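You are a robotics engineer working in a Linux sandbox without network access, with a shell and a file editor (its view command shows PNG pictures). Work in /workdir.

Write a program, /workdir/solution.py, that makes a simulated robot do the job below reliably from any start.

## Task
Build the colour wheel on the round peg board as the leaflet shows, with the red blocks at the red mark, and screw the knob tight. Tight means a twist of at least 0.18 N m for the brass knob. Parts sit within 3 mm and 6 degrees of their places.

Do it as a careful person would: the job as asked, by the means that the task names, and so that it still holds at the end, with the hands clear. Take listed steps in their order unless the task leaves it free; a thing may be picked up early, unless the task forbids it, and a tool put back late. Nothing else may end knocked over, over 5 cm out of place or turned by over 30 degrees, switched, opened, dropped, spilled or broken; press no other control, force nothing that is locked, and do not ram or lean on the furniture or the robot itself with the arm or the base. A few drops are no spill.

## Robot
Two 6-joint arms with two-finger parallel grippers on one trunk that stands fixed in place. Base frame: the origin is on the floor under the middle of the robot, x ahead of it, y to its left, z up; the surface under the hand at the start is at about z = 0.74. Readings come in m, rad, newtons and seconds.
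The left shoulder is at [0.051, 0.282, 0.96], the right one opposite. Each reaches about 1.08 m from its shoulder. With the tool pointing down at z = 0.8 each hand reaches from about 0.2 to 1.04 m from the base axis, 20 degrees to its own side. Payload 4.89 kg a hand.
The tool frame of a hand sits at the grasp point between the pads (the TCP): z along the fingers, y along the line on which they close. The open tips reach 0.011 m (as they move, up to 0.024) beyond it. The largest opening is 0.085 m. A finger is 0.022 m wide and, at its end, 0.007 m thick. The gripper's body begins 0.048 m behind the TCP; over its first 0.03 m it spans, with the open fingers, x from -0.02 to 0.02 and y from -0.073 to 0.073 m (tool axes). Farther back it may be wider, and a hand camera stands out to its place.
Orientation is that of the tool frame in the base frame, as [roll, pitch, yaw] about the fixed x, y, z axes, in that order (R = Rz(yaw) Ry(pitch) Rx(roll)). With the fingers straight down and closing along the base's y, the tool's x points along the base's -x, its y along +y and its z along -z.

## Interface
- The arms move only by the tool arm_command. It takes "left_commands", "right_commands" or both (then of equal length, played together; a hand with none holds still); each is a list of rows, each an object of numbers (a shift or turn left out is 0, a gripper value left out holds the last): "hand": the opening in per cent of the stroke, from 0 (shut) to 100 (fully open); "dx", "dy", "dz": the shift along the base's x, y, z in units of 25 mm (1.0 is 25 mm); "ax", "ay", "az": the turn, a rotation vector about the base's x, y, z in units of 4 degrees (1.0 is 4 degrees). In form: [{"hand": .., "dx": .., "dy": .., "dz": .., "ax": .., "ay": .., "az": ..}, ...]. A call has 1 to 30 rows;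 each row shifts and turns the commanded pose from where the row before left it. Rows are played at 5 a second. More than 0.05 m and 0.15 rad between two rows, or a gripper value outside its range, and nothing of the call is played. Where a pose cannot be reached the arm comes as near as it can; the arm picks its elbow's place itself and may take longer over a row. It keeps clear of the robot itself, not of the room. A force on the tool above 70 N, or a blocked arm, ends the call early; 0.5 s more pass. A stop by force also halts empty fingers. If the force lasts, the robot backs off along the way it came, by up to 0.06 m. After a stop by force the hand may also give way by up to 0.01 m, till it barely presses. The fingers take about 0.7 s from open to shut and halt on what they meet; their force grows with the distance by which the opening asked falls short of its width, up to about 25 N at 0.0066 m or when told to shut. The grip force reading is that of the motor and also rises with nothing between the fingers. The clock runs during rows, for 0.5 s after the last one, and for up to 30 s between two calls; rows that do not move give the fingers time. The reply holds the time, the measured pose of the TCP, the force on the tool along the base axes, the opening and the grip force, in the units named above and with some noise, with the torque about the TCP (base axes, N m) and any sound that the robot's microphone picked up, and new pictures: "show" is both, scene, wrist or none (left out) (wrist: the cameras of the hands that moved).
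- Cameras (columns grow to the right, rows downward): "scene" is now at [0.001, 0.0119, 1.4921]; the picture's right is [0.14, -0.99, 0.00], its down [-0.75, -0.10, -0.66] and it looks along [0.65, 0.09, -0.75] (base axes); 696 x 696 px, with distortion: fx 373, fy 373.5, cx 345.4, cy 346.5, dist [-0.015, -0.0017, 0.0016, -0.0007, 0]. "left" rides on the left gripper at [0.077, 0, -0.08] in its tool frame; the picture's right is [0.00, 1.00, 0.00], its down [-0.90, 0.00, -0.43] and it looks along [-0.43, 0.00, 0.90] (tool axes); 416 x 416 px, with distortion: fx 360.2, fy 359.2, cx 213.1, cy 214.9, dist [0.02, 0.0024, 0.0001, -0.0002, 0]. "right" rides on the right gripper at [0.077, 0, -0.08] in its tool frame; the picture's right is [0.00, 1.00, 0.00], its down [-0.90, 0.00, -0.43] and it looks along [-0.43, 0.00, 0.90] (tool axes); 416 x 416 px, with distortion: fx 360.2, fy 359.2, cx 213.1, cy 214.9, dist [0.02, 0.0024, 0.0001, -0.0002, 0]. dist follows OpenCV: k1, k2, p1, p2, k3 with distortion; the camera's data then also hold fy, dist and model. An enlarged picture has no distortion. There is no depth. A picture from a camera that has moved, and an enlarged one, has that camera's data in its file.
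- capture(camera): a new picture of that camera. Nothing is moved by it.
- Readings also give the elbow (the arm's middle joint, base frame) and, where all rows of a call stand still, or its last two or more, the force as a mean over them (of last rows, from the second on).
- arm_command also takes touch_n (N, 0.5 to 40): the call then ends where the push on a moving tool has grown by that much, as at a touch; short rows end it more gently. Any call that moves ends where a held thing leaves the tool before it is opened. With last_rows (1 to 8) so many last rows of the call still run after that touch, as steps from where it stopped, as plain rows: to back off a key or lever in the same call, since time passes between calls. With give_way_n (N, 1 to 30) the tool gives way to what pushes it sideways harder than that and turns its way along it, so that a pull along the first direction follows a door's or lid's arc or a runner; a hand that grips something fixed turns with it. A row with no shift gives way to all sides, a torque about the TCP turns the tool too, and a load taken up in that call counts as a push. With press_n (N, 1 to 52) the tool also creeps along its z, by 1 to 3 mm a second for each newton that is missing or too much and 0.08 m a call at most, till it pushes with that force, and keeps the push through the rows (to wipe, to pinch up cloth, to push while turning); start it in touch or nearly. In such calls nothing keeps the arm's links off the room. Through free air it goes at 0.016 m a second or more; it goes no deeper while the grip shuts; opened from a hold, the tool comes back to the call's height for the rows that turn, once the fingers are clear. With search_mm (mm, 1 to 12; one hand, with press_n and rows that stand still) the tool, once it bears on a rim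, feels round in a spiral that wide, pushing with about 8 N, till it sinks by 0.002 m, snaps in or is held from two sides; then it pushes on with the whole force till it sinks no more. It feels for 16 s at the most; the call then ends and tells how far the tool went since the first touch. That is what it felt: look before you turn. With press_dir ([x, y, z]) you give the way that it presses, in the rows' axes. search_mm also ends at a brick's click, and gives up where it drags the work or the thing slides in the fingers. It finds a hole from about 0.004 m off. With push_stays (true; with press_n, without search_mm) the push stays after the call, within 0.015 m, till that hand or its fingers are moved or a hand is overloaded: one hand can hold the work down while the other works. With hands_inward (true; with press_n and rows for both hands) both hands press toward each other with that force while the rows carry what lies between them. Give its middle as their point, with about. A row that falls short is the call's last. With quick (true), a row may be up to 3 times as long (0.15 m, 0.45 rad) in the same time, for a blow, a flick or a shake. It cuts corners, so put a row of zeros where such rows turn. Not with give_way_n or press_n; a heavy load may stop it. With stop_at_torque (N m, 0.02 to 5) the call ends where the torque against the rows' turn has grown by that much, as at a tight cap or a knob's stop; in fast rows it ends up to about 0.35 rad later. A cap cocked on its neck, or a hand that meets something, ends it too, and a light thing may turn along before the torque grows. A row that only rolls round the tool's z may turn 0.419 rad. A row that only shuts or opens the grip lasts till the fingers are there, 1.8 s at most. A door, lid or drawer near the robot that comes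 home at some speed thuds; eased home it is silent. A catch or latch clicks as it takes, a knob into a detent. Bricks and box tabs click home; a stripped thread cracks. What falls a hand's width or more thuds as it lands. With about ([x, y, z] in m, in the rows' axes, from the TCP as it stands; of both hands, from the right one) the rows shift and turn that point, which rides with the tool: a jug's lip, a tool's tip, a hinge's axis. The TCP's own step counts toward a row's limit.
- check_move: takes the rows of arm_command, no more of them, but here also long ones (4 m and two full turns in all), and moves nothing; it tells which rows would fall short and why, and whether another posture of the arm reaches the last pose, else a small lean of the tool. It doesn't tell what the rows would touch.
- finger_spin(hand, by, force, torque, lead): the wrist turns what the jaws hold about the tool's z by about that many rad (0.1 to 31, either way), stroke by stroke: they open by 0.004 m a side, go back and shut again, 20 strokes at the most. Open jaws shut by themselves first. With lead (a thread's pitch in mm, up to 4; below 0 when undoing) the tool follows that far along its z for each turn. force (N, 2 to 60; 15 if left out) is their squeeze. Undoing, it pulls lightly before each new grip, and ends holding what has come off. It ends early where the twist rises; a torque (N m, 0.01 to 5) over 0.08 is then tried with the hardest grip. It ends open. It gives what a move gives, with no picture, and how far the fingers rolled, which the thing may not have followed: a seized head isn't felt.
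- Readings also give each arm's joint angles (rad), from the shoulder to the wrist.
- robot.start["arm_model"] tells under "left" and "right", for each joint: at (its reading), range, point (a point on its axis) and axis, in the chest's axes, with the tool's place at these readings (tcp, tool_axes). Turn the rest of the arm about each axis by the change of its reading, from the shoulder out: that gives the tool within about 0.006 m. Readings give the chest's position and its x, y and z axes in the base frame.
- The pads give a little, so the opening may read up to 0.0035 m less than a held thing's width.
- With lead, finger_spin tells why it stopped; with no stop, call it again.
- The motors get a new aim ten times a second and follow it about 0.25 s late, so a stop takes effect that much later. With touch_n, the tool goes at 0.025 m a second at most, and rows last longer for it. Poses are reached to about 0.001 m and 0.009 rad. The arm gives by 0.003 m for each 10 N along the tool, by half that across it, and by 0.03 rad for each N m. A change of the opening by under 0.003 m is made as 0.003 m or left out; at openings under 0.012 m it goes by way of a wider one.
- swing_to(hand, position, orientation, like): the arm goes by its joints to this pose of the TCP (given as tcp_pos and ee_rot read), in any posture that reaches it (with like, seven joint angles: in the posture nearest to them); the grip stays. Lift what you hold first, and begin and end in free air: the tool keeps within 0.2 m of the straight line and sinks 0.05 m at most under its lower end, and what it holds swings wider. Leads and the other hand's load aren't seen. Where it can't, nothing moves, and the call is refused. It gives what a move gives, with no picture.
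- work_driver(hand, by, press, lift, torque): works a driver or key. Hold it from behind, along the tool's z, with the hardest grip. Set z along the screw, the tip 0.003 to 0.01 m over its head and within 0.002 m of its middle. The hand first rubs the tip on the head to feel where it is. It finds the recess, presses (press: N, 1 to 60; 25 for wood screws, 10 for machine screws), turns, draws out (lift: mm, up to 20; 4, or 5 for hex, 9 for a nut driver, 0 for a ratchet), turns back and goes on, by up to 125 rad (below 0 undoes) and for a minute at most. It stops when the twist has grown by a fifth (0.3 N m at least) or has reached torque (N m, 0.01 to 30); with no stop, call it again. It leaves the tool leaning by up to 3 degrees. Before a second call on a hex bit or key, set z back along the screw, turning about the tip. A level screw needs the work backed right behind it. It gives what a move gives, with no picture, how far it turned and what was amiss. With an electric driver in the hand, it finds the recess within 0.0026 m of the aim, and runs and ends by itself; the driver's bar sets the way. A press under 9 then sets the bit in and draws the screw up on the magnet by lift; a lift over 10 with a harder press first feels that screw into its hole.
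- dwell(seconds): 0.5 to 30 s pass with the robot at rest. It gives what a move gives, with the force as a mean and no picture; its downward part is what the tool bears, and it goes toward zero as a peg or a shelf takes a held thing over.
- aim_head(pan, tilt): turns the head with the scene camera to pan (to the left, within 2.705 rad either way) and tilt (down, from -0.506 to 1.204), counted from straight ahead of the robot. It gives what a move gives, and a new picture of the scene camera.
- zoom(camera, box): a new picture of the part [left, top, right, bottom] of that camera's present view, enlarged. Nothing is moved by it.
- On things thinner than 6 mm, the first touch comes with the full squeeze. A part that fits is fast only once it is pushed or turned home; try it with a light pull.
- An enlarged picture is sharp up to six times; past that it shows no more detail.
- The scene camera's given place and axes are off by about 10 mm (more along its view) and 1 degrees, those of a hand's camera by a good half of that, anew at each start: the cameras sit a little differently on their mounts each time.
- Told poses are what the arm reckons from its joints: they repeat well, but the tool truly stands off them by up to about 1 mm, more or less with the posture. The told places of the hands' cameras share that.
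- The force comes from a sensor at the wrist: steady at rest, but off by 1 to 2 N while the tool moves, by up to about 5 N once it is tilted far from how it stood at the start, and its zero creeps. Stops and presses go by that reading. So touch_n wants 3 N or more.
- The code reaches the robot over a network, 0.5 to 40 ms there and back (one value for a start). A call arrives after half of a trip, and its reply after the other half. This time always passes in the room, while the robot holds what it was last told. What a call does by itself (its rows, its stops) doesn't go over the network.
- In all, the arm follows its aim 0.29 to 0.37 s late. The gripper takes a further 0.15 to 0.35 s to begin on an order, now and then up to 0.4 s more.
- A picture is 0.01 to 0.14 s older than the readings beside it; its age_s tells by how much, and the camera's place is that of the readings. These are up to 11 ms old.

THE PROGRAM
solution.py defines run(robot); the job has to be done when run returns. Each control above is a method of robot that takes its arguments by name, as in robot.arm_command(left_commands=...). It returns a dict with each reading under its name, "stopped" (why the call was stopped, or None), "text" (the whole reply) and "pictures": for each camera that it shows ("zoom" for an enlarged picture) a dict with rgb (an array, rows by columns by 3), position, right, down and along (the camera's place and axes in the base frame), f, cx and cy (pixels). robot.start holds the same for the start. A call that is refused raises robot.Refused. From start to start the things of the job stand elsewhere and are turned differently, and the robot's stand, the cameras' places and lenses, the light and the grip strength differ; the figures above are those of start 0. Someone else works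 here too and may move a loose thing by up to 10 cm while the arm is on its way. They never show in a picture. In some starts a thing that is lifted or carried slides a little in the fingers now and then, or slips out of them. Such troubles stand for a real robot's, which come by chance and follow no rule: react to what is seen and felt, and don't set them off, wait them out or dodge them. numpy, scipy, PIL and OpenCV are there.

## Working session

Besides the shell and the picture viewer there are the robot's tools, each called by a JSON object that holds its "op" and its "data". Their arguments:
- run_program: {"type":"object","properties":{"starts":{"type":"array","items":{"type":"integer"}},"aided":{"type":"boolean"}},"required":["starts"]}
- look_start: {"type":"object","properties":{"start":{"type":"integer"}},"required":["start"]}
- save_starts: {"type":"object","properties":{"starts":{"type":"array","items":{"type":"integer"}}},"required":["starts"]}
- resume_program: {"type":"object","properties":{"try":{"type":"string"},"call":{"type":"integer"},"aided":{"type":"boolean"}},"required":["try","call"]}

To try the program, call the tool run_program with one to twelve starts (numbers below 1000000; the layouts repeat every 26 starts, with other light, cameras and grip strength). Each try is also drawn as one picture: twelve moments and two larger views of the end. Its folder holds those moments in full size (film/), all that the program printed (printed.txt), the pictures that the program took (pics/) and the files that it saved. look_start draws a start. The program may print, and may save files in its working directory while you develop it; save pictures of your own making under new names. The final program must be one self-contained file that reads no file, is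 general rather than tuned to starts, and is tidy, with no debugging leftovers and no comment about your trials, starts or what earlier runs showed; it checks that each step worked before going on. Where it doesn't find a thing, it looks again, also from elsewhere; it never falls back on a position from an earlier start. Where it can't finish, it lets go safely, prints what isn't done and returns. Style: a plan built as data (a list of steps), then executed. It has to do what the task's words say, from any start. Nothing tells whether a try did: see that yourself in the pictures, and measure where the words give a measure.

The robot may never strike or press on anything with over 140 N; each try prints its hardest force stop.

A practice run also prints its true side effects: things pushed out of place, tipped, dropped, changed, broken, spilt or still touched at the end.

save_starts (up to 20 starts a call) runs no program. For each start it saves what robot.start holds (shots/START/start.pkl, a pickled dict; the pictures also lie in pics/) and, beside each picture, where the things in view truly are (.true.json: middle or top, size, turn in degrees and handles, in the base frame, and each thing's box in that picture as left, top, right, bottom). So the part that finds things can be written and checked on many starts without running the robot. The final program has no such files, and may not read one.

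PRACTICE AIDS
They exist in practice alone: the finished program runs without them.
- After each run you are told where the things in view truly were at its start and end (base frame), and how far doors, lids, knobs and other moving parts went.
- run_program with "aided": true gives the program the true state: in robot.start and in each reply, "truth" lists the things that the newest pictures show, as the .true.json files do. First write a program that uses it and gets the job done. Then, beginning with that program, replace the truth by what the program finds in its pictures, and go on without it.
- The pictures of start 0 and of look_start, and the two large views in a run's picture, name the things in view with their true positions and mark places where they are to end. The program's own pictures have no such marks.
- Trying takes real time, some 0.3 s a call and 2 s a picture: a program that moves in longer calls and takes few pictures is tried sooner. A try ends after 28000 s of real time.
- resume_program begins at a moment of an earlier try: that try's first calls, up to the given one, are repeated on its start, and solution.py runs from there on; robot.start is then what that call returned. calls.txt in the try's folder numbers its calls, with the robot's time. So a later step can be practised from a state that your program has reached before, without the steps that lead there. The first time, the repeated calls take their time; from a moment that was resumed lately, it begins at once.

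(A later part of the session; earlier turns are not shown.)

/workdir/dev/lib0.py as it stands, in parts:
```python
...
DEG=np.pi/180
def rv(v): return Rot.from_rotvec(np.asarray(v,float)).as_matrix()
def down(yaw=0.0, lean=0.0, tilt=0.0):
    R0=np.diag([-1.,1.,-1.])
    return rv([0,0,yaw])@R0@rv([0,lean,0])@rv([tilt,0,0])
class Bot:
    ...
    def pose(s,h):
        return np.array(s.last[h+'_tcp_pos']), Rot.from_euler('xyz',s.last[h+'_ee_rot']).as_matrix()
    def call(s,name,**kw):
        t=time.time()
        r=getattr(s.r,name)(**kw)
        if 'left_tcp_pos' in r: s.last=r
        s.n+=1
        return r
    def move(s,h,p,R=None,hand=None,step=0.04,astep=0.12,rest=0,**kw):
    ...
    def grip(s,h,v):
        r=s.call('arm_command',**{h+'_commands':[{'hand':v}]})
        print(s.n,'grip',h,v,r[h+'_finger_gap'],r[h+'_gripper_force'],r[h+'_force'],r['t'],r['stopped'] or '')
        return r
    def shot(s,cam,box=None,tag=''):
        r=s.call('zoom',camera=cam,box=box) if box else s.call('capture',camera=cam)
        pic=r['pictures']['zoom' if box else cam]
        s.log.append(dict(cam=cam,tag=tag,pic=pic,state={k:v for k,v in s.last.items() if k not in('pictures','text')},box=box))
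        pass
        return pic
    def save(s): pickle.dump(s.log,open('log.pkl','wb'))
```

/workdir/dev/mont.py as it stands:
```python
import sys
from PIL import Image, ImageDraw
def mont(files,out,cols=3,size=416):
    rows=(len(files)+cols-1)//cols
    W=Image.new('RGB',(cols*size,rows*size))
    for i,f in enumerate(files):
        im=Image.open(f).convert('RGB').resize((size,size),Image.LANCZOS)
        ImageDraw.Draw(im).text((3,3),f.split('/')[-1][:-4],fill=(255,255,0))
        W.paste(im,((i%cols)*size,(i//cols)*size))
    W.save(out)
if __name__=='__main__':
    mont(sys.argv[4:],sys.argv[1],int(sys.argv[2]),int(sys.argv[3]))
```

```bash
cd /workdir; grep -E '^[0-9]+ (move|grip)' runs/004_start0/printed.txt | cut -c1-230 | head -40; cd runs/004_start0/pics; python3 /workdir/dev/mont.py /workdir/pics/m.png 4 416 $(ls *.png | tail -n +4)
```

```text
1 move right [ 0.55 -0.45  1.  ] err mm [-0.1  0.5 -0.2] deg [ 0.0913 -0.1146  0.034 ] F [0.0, -0.2, -0.4] gap 0.0851 t 1.9 
2 move left [0.75 0.25 0.85] err mm [0.3 0.1 0.1] deg [ 0.2059  0.1145 -0.0342] F [0.4, 0.3, 0.0] gap 0.0 t 4.3 
3 move left [0.72  0.25  0.775] err mm [-0.3 -0.5  0.6] deg [-0.3777 -0.0572 -0.0341] F [0.7, 0.4, 0.2] gap 0.0 t 5.6 
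4 move left [0.72  0.25  0.755] err mm [ 0.  -0.4  8.5] deg [0.0913 0.     0.034 ] F [0.5, 0.5, 0.8] gap 0.0 t 7.9 stopped in row 9 (left hand): the force on the tool changed by as much as was asked; the commanded pose now lies on
5 move left [0.72 0.25 0.83] err mm [-0.6  0.6 -0.7] deg [0.0913 0.     0.034 ] F [0.3, 0.1, -0.2] gap 0.0 t 9.0 
6 move left [0.7676 0.1396 0.8   ] err mm [-0.0537 -0.1041  0.8   ] deg [-0.0913  0.2292  0.0235] F [0.0, 0.7, -0.5] gap 0.0 t 10.6 
7 move left [0.7676 0.1396 0.765 ] err mm [ 0.1463 -0.4041 18.6   ] deg [-0.2059  0.1145  0.0235] F [0.2, 0.3, 1.2] gap 0.0 t 13.4 stopped in row 12 (left hand): the force on the tool changed by as much as was asked; the commanded
8 move left [0.7676 0.1396 0.81  ] err mm [-0.0537  0.3959 -0.4   ] deg [ 0.4351 -0.2863  0.035 ] F [0.5, 0.0, 0.1] gap 0.0 t 14.4 
9 move left [0.772  0.1761 0.8   ] err mm [ 0.15   -0.0382 -0.2   ] deg [-0.3205  0.1145  0.0343] F [0.0, 0.0, -0.6] gap 0.0 t 15.3 
10 move left [0.772  0.1761 0.765 ] err mm [ 0.15   -0.1382 26.5   ] deg [-0.2059  0.1145  0.0342] F [0.1, 0.2, 0.9] gap 0.0 t 17.4 stopped in row 8 (left hand): the force on the tool changed by as much as was asked; the commanded
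11 move left [0.772  0.1761 0.89  ] err mm [-0.15    0.1618  0.2   ] deg [ 0.3204 -0.1147 -0.023 ] F [0.2, -0.1, -0.4] gap 0.0 t 18.7 
12 move left [0.854 0.179 0.875] err mm [-0.7 -0.1 -0.5] deg [-0.2058  0.     -0.0233] F [0.1, -0.2, 0.0] gap 0.0 t 20.0 
13 move left [0.854 0.179 0.85 ] err mm [ 0.4  0.  13.5] deg [-0.2058 -0.2292  0.0335] F [0.2, 0.2, 1.2] gap 0.0 t 22.3 stopped in row 9 (left hand): the force on the tool changed by as much as was asked; the commanded pose now li
14 move left [0.854 0.179 0.89 ] err mm [ 0.2 -0.2 -0.6] deg [0.2058 0.2865 0.0334] F [0.5, 0.3, -0.9] gap 0.0 t 23.2 
15 move left [0.736 0.362 0.84 ] err mm [ 0.3 -0.3  1.1] deg [-0.1126  0.04   -0.0823] F [0.8, 0.2, -0.1] gap 0.0529 t 26.7 
18 move left [0.736  0.362  0.7712] err mm [ 0.7  0.5 -0.3] deg [-0.1096  0.0972 -0.0824] F [0.3, 0.3, 0.5] gap 0.0529 t 28.3 
20 grip left 0 0.0363 24.4 [0.6, 0.2, 0.7] 30.3 
22 move left [0.736 0.362 0.94 ] err mm [-0.8  0.3 -0.3] deg [-0.1096  0.0972 -0.0824] F [0.0, 0.3, -1.0] gap 0.0363 t 32.0 
25 move left [0.7 0.1 1. ] err mm [0.7 0.  0.2] deg [ 0.2063  0.2288 -0.2063] F [0.5, 0.6, -0.5] gap 0.0363 t 35.6 
26 move left [0.7  0.05 1.  ] err mm [-0.3  0.8  0.1] deg [-0.0033  0.4011 -0.0912] F [0.2, -3.8, -3.6] gap 0.0363 t 38.9 
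27 move right [ 0.72 -0.3   1.  ] err mm [-0.2  0.3 -0.2] deg [-0.3671  0.0815  0.0728] F [-0.4, -5.9, 5.0] gap 0.0851 t 42.4 
28 move right [ 0.73 -0.1   1.  ] err mm [-0.8 -0.2 -0.5] deg [0.4012 0.0614 0.1872] F [0.2, -5.9, 4.7] gap 0.0851 t 44.1 
32 move right [ 0.72 -0.3   1.  ] err mm [0.6 0.6 0.3] deg [-0.0106 -0.0049 -0.2143] F [-0.3, -5.5, 4.9] gap 0.0851 t 46.1 
33 move left [0.7 0.1 1. ] err mm [-0.5  0.1  0.9] deg [-0.2059 -0.1144 -0.0915] F [0.4, 0.0, -0.4] gap 0.0363 t 49.4 
34 move left [0.7981 0.119  0.89  ] err mm [ 0.2239  0.071  -0.4   ] deg [0.0111 0.1461 0.2235] F [0.5, -0.4, -0.8] gap 0.0363 t 51.5 
35 move left [0.7981 0.119  0.805 ] err mm [ 0.2239  0.071  -0.1   ] deg [ 0.072  -0.2243 -0.1775] F [0.3, 0.1, 0.2] gap 0.0363 t 52.9 
37 move left [0.7981 0.119  0.78  ] err mm [-0.1761  0.771  17.4   ] deg [ 0.1503 -0.1406 -0.1777] F [0.0, 0.9, 0.4] gap 0.0363 t 54.9 stopped in row 7 (left hand): the force on the tool changed by as much as was asked; the comman
39 grip left 50 0.0425 0.0 [0.1, 0.3, 0.2] 56.7 
40 move left [0.7981 0.119  0.89  ] err mm [ 0.0239 -0.029  -0.5   ] deg [ 0.0116  0.146  -0.1776] F [0.3, 0.3, -0.3] gap 0.0425 t 58.0 
42 move left [0.7981 0.119  0.89  ] err mm [-0.1761 -0.029   0.5   ] deg [-0.2055 -0.1152  0.3202] F [0.2, 0.0, -0.4] gap 0.0 t 60.2 
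43 move left [0.854 0.314 0.85 ] err mm [-0.2 -0.3  0.2] deg [-0.0338  0.1147 -0.2058] F [0.0, -0.3, -0.2] gap 0.0 t 62.1 
44 move left [0.854 0.314 0.77 ] err mm [-0.1  0.   0.5] deg [ 0.2066 -0.2859  0.3209] F [0.3, -0.1, 0.5] gap 0.0 t 63.8 
45 move left [0.854 0.294 0.77 ] err mm [0.  2.6 0.7] deg [ 0.0913  0.1145 -0.0913] F [0.0, 4.9, 1.3] gap 0.0 t 66.7 
46 move left [0.854 0.314 0.85 ] err mm [-0.3 -1.6 -0.1] deg [-0.0913  0.0001 -0.0913] F [0.5, -0.1, -0.6] gap 0.0 t 68.0 
```

View /workdir/pics/m.png

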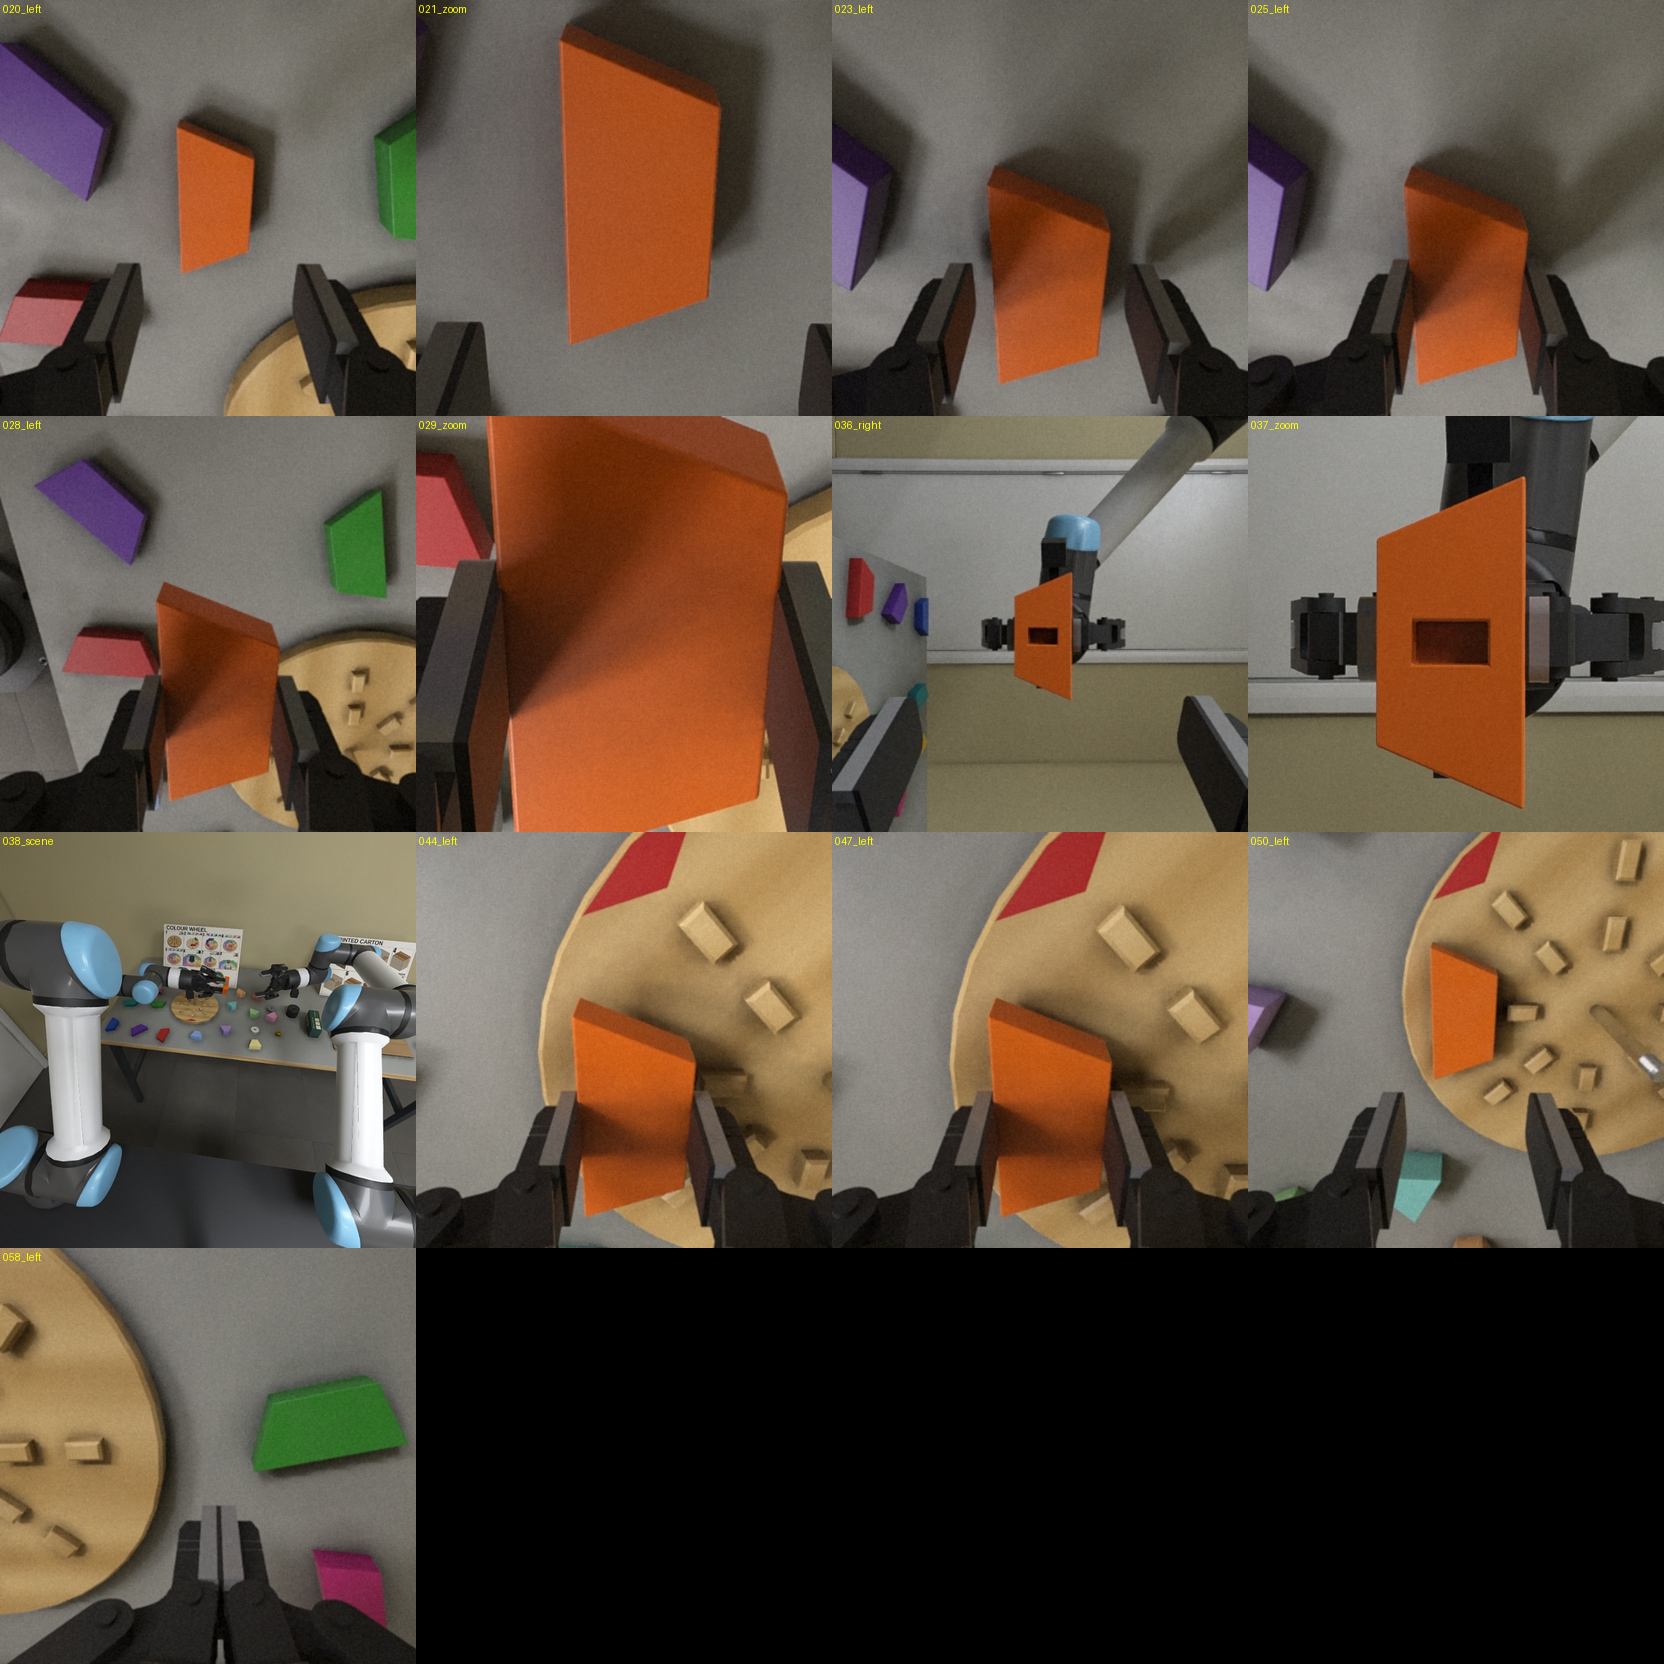

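```bash
cd /workdir/dev; cat > e3.py <<'EOF'
def run(robot):
    b=Bot(robot)
    h='left'
    cmd=[*b.pose(h)]
    def go(p,R=None,rest=0,step=0.045,astep=0.14,**kw):
        if R is None: R=cmd[1]
        d=np.asarray(p,float)-cmd[0]; w=Rot.from_matrix(R@cmd[1].T).as_rotvec()
        n=int(max(1,np.ceil(np.linalg.norm(d)/step),np.ceil(np.linalg.norm(w)/astep)))
        row={k:float(v) for k,v in zip(('dx','dy','dz','ax','ay','az'),[*(d/n/0.025),*(w/n/(4*DEG))])}
        t0=b.last['t']; w0=time.time()
        r=b.call('arm_command',left_commands=[row]*n+[{}]*rest,**kw)
        cmd[0]=np.array(p,float); cmd[1]=R
        p1,R1=b.pose(h)
        print(b.n,np.array(p),n,'e',(p1-p)*1000,Rot.from_matrix(R1@R.T).as_rotvec()/DEG,'dt %.1f wall %.1f'%(r['t']-t0,time.time()-w0),r['stopped'] or '')
    def dw():
        r=b.call('dwell',seconds=0.5); p1,R1=b.pose(h)
        print('   dwell',(p1-cmd[0])*1000,Rot.from_matrix(R1@cmd[1].T).as_rotvec()/DEG)
    P=np.array([0.8,0.2,0.88])
    go(P,down(0)); dw(); dw()
    for i in range(1,6): go(P+[0.0003*i,0,0])
    dw()
    for i in range(1,6): go(P+[0.0015,0.0005*i,0])
    for i in range(1,4): go(P+[0.0015,0.0025,-0.003*i])
    go(P+[0,0,0.03]); dw(); go(P); dw(); go(P+[0,0,0.03]); go(P,step=0.005); dw()
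    go(P+[0,0,0.03]); go(P,step=0.005,touch_n=4); dw()
    go(P,down(0.003)); go(P,down(0.006)); go(P,down(0.02))
    go(P+[-0.15,0.25,0],down(1.5),step=0.14,astep=0.42,quick=True); dw()
    go(P,down(0),step=0.1,astep=0.3,quick=True); dw()
    go(P,down(-2),astep=0.41); dw()
    go(P,down(0),astep=0.41); dw()
    t=time.time(); b.shot('left'); print('wall capture',time.time()-t)
    t=time.time(); b.shot('left',[0,0,416,416]); print('wall zoom',time.time()-t)
    t=time.time(); b.shot('scene',[200,200,416,416]); print('wall zoom',time.time()-t)
    b.move('left',[0.6,0.45,0.95],down(0))
    # round parts
    b.move('right',[0.80,-0.26,0.90],down(0))
    b.shot('right'); 
    b.move('right',[0.83,-0.27,0.83],down(0))
    b.shot('right'); 
    b.move('right',[0.70,-0.17,0.82],down(0))
    b.shot('right'); b.shot('right',[100,100,316,316])
    b.move('right',[0.68,-0.17,0.80],down(0,-35*DEG))
    b.shot('right'); b.shot('right',[100,100,316,316])
    b.move('right',[0.80,-0.27,0.83],down(0,-30*DEG))
    b.shot('right'); b.shot('right',[100,100,316,316])
    b.save()
EOF
cat lib0.py e3.py > ../solution.py
```

```text
(no output)
```

{"op": "run_program", "data": {"starts": [0], "aided": true}}

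```text
start 0: the program ran to its end; ended at 54 s after 55 calls; force stops 0; side effects: none; picture: runs/005_start0/film.png
truly, at the start (base frame, m): round peg board middle [0.854, 0.179, 0.79], turned -88.0 degrees; deep red block middle [0.643, 0.291, 0.749], turned 172.0 degrees; deep orange block middle [0.736, 0.362, 0.749], turned 87.0 degrees; deep yellow block middle [0.927, 0.499, 0.749], turned -74.0 degrees; deep green block middle [0.841, 0.369, 0.749], turned -78.0 degrees; deep teal block middle [0.831, 0.511, 0.749], turned -77.0 degrees; deep blue block middle [0.67, 0.537, 0.749], turned -1.0 degrees; deep purple block middle [0.656, 0.41, 0.749], turned 135.0 degrees; deep pink block middle [0.967, 0.405, 0.749], turned -164.0 degrees; pale red block middle [0.98, -0.136, 0.755], turned 89.0 degrees; pale orange block middle [0.987, -0.044, 0.755], turned -126.0 degrees; pale yellow block middle [0.64, -0.121, 0.755], turned 95.0 degrees; pale green block middle [0.836, -0.115, 0.755], turned -109.0 degrees; pale teal block middle [0.878, -0.012, 0.755], turned -68.0 degrees; pale blue block middle [0.653, 0.135, 0.755], turned 87.0 degrees; pale purple block middle [0.705, 0.01, 0.755], turned -79.0 degrees
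truly, at the end (base frame, m): round peg board middle [0.854, 0.179, 0.79], turned -88.0 degrees; deep red block middle [0.643, 0.291, 0.749], turned 172.0 degrees; deep orange block middle [0.736, 0.362, 0.749], turned 87.0 degrees; deep yellow block middle [0.927, 0.499, 0.749], turned -74.0 degrees; deep green block middle [0.841, 0.369, 0.749], turned -78.0 degrees; deep teal block middle [0.831, 0.511, 0.749], turned -77.0 degrees; deep blue block middle [0.67, 0.537, 0.749], turned -1.0 degrees; deep purple block middle [0.656, 0.41, 0.749], turned 135.0 degrees; deep pink block middle [0.967, 0.405, 0.749], turned -164.0 degrees; pale red block middle [0.98, -0.136, 0.755], turned 89.0 degrees; pale orange block middle [0.987, -0.044, 0.755], turned -126.0 degrees; pale yellow block middle [0.64, -0.121, 0.755], turned 95.0 degrees; pale green block middle [0.836, -0.115, 0.755], turned -109.0 degrees; pale teal block middle [0.878, -0.012, 0.755], turned -68.0 degrees; pale blue block middle [0.653, 0.135, 0.755], turned 87.0 degrees; pale purple block middle [0.705, 0.01, 0.755], turned -79.0 degrees
4 ] dt 0.9 wall 1.0 
16 [0.8015 0.2025 0.874 ] 1 e [-0.4  0.1 -0.6] [0.0233 0.     0.034 ] dt 0.9 wall 1.0 
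17 [0.8015 0.2025 0.871 ] 1 e [-0.4 -0.1 -0.5] [0.0233 0.     0.034 ] dt 0.9 wall 1.4 
18 [0.8  0.2  0.91] 1 e [-0.9  0.4  0.1] [0.0233 0.     0.034 ] dt 0.9 wall 1.0 
   dwell [-0.5  0.6 -0.1] [0.0233 0.     0.034 ]
20 [0.8  0.2  0.88] 1 e [-0.6  0.5 -0.9] [0.0233 0.     0.034 ] dt 0.9 wall 1.1 
   dwell [-0.6  0.5 -0.8] [0.0233 0.     0.034 ]
22 [0.8  0.2  0.91] 1 e [-0.2  0.6 -0.2] [0.0233 0.     0.034 ] dt 0.9 wall 0.9 
23 [0.8  0.2  0.88] 7 e [-0.2  0.6 -0.2] [0.0233 0.     0.034 ] dt 2.1 wall 2.4 
   dwell [-0.2  0.6 -0.3] [0.0233 0.     0.034 ]
25 [0.8  0.2  0.91] 1 e [-0.1  0.5 -0.6] [0.0233 0.     0.034 ] dt 0.9 wall 0.7 
26 [0.8  0.2  0.88] 7 e [-0.1  0.9 -0.1] [0.0233 0.     0.034 ] dt 2.2 wall 1.7 
   dwell [-0.1  0.9 -0.2] [0.0233 0.     0.034 ]
28 [0.8  0.2  0.88] 1 e [-0.1  0.9 -0.1] [ 0.0233  0.     -0.1379] dt 0.9 wall 0.7 
29 [0.8  0.2  0.88] 1 e [-0.1  0.9 -0.2] [0.034  0.0002 0.1485] dt 0.9 wall 0.7 
30 [0.8  0.2  0.88] 1 e [-0.1  0.9 -0.1] [-0.0233 -0.0004 -0.1379] dt 0.9 wall 0.6 
31 [0.65 0.45 0.88] 4 e [-1.2  0.6 -0.2] [-0.1779 -0.0788 -0.0232] dt 1.5 wall 1.5 
   dwell [-0.8  0.1 -0.1] [-0.1078  0.0992 -0.0234]
33 [0.8  0.2  0.88] 5 e [-0.9 -0.2 -0.5] [0.023  0.2292 0.1485] dt 1.8 wall 1.7 
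   dwell [-0.6  0.1 -0.5] [-0.2062  0.114   0.3206]
35 [0.8  0.2  0.88] 5 e [-0.4  0.1 -0.4] [-0.066   0.1308 -0.2059] dt 1.7 wall 1.7 
   dwell [-0.4  0.1 -0.6] [-0.0661  0.1307 -0.0913]
37 [0.8  0.2  0.88] 5 e [-0.7  0.1 -0.8] [-0.0232 -0.1146  0.0912] dt 1.7 wall 1.3 
   dwell [-0.7  0.2 -0.8] [-0.0232 -0.1146  0.0912]
wall capture 0.4021587371826172
wall zoom 0.3669297695159912
wall zoom 0.7380485534667969
42 move left [0.6  0.45 0.95] err mm [0.4 0.6 0.5] deg [-0.2057 -0.1721  0.0909] F [0.8, 0.1, -0.1] gap 0.0851 t 45.4 
43 move right [ 0.8  -0.26  0.9 ] err mm [-0.1  0.   0.3] deg [ 0.0234  0.1719 -0.0234] F [0.0, -1.0, 0.0] gap 0.0851 t 47.1 
45 move right [ 0.83 -0.27  0.83] err mm [-0.2 -0.1 -0.1] deg [ 0.0234 -0.2292  0.034 ] F [0.0, -0.3, 0.7] gap 0.0851 t 48.3 
47 move right [ 0.7  -0.17  0.82] err mm [-0.5 -0.2 -0.6] deg [-0.0912 -0.1146  0.0339] F [0.7, -1.1, 0.1] gap 0.0851 t 50.0 
50 move right [ 0.68 -0.17  0.8 ] err mm [0.7 0.  0.8] deg [-0.0748  0.1069 -0.0289] F [1.2, -3.2, 2.3] gap 0.0851 t 52.0 
53 move right [ 0.8  -0.27  0.83] err mm [-0.2  0.  -0.3] deg [ 0.079 -0.023  0.069] F [1.1, -2.7, 2.2] gap 0.0851 t 53.5
```

```bash
cd /workdir; head -22 runs/005_start0/printed.txt | cut -c1-150; cd runs/005_start0/pics; python3 /workdir/dev/mont.py /workdir/pics/m.png 4 400 $(ls *.png | tail -n 8)
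```

```text
1 [0.8  0.2  0.88] 8 e [-0.4  0.4 -0.5] [0.0233 0.1146 0.0339] dt 2.5 wall 2.1 
   dwell [-0.5  0.5 -0.5] [0.0233 0.     0.034 ]
   dwell [-0.5  0.5 -0.5] [0.0233 0.     0.034 ]
4 [0.8003 0.2    0.88  ] 1 e [-0.8  0.5 -0.5] [0.0233 0.     0.034 ] dt 0.9 wall 0.9 
5 [0.8006 0.2    0.88  ] 1 e [-0.   0.4 -0.3] [0.0233 0.     0.034 ] dt 1.0 wall 1.0 
6 [0.8009 0.2    0.88  ] 1 e [-0.5  0.3 -0.1] [0.0233 0.     0.034 ] dt 0.9 wall 0.7 
7 [0.8012 0.2    0.88  ] 1 e [-0.7  0.3 -0.2] [0.0233 0.     0.034 ] dt 0.9 wall 0.9 
8 [0.8015 0.2    0.88  ] 1 e [-0.1  0.4  0. ] [0.0233 0.     0.034 ] dt 0.9 wall 0.9 
   dwell [-0.2  0.4 -0.1] [0.0233 0.     0.034 ]
10 [0.8015 0.2005 0.88  ] 1 e [-0.2 -0.1 -0.1] [0.0233 0.     0.034 ] dt 0.9 wall 0.9 
11 [0.8015 0.201  0.88  ] 1 e [-0.4  0.7 -0.2] [0.0233 0.     0.034 ] dt 0.9 wall 1.4 
12 [0.8015 0.2015 0.88  ] 1 e [-0.4  0.2 -0.2] [0.0233 0.     0.034 ] dt 1.0 wall 1.0 
13 [0.8015 0.202  0.88  ] 1 e [-0.5  0.5 -0.4] [0.0233 0.     0.034 ] dt 0.9 wall 1.0 
14 [0.8015 0.2025 0.88  ] 1 e [-0.5  0.  -0.3] [0.0233 0.     0.034 ] dt 0.9 wall 1.0 
15 [0.8015 0.2025 0.877 ] 1 e [-0.4  0.1 -0.2] [0.0233 0.     0.034 ] dt 0.9 wall 1.0 
16 [0.8015 0.2025 0.874 ] 1 e [-0.4  0.1 -0.6] [0.0233 0.     0.034 ] dt 0.9 wall 1.0 
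17 [0.8015 0.2025 0.871 ] 1 e [-0.4 -0.1 -0.5] [0.0233 0.     0.034 ] dt 0.9 wall 1.4 
18 [0.8  0.2  0.91] 1 e [-0.9  0.4  0.1] [0.0233 0.     0.034 ] dt 0.9 wall 1.0 
   dwell [-0.5  0.6 -0.1] [0.0233 0.     0.034 ]
20 [0.8  0.2  0.88] 1 e [-0.6  0.5 -0.9] [0.0233 0.     0.034 ] dt 0.9 wall 1.1 
   dwell [-0.6  0.5 -0.8] [0.0233 0.     0.034 ]
22 [0.8  0.2  0.91] 1 e [-0.2  0.6 -0.2] [0.0233 0.     0.034 ] dt 0.9 wall 0.9 
```

View /workdir/pics/m.png

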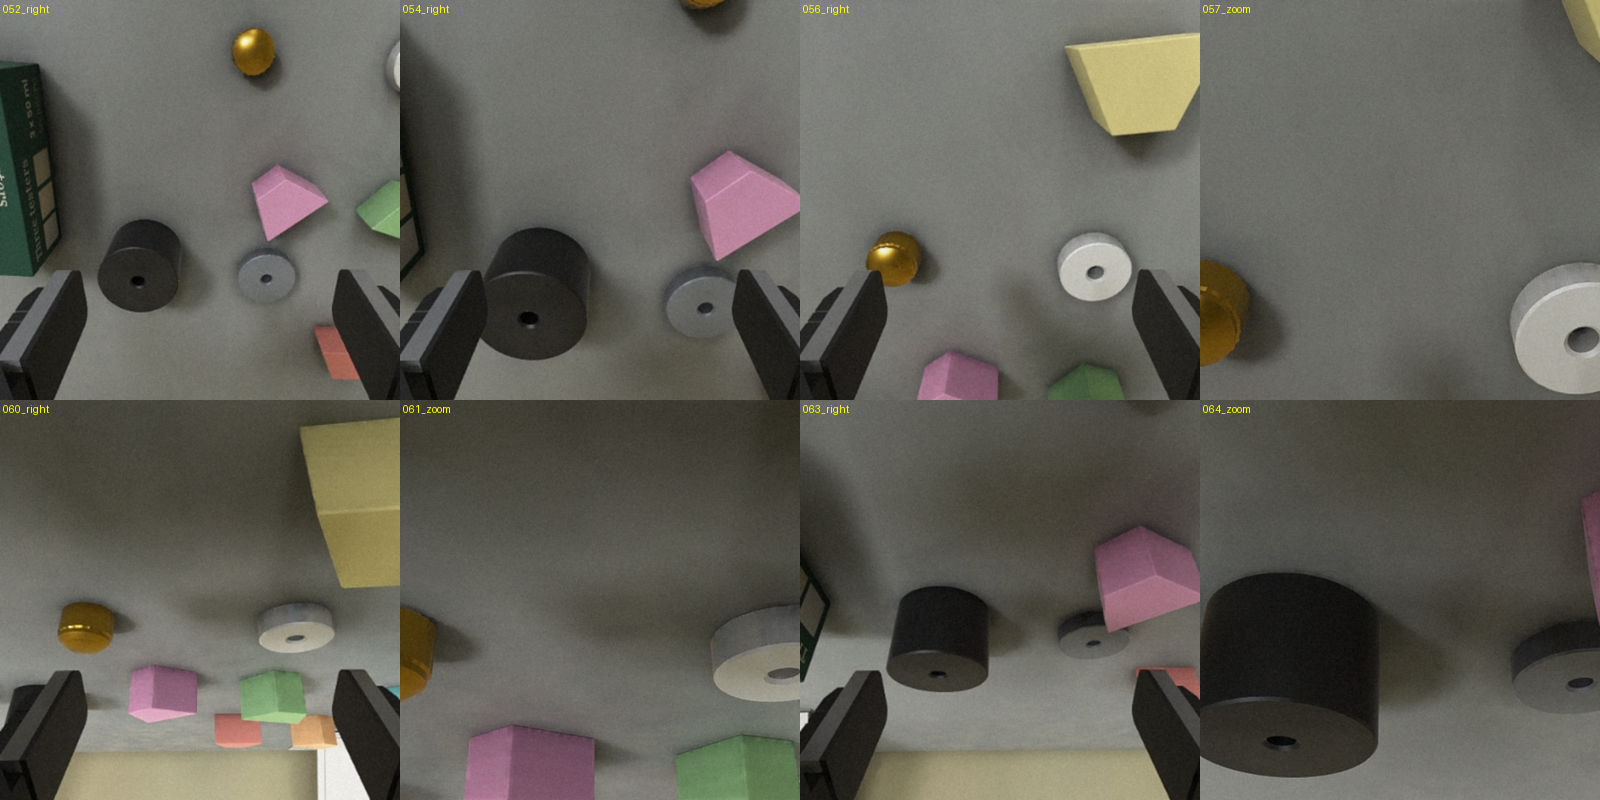

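```bash
cd /workdir/dev; cat > e4.py <<'EOF'
def look_pose(cam, target, yaw):
    z=np.asarray(target,float)-cam; z/=np.linalg.norm(z)
    r=np.array([-np.sin(yaw),np.cos(yaw),0]); r-=z*(r@z); r/=np.linalg.norm(r)
    Rc=np.array([r,np.cross(z,r),z]).T
    M=np.array([[0,1,0],[-0.903,0,-0.43],[-0.43,0,0.903]]).T
    R=Rc@M.T; U,_,V=np.linalg.svd(R); R=U@V
    return cam-R@np.array([0.077,0,-0.08]),R
def run(robot):
    b=Bot(robot)
    T={t['name']:t for t in robot.start['truth']}
    C=np.array(T['round peg board']['centre']); C[2]=0.76
    b.move('right',[0.47,-0.56,1.05],down(0))
    b.move('left',[0.39,0.55,1.12],down(0))
    b.call('aim_head',pan=0.06,tilt=0.72)
    b.shot('scene',tag='full'); b.shot('scene',[148,148,548,548],tag='zoom')
    for yaw,off in [(0,(-0.08,0,0.30)),(0,(-0.03,0,0.22)),(0,(-0.16,0,0.18)),(-60,(-0.08,0.1,0.22)),(-120,(-0.03,0.04,0.27)),(-120,(0.0,0.04,0.2)),(-60,(-0.06,-0.03,0.24)),(0,(-0.1,0.08,0.24)),(60,(-0.08,-0.06,0.22)),(120,(-0.04,-0.04,0.27)),(60,(-0.06,0.03,0.22))]:
        p,R=look_pose(C+off,C,yaw*DEG)
        b.move('left',p,R,step=0.1,astep=0.3,quick=True,rest=1)
        b.shot('left',tag='cal'); b.shot('left',[58,58,358,358],tag='calz')
    b.move('left',[0.7,0.2,0.95],down(0),step=0.1,astep=0.3,quick=True)
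    for h,pts in (('left',[(0.72,0.2),(0.92,0.2),(0.92,0.45),(0.72,0.45)]),('right',[(0.72,-0.35),(0.92,-0.35),(0.9,-0.12),(0.72,-0.1)])):
        for x,y in pts:
            p,R=look_pose(np.array([x-0.09,y,1.08]),[x,y,0.74],0)
            b.move(h,p,R,step=0.1,astep=0.3,quick=True,rest=1)
            b.shot(h,tag='survey')
    if robot.start['head pan, tilt'][0]==0.136:
        for x,y in [(0.73,-0.13),(0.72,-0.23),(0.83,-0.16),(0.89,-0.2),(0.88,-0.3),(0.64,-0.12)]:
            for off,yaw in (((-0.14,0,0.12),0),((-0.03,0,0.2),0),((-0.02,-0.1,0.14),70)):
                p,R=look_pose(np.array([x,y,0.75])+off,[x,y,0.75],yaw*DEG)
                b.move('right',p,R,step=0.1,astep=0.3,quick=True,rest=1)
                b.shot('right',[108,108,308,308],tag='part')
        b.move('right',[0.6,-0.3,1.0],down(0))
        Rr=rv([90*DEG,0,0])@down(0,25*DEG)
        b.move('right',[0.68,-0.12,1.03],Rr)
        b.move('left',[0.68,0.2,0.95],down(0),hand=38)
        b.shot('right',tag='grip')
        b.move('left',[0.68,0.2,0.95],down(90*DEG))
        b.shot('right',tag='grip')
        b.grip('left',100)
        b.shot('right',tag='grip')
    b.save()
EOF
cat lib0.py e4.py > ../solution.py
```

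```text
(no output)
```

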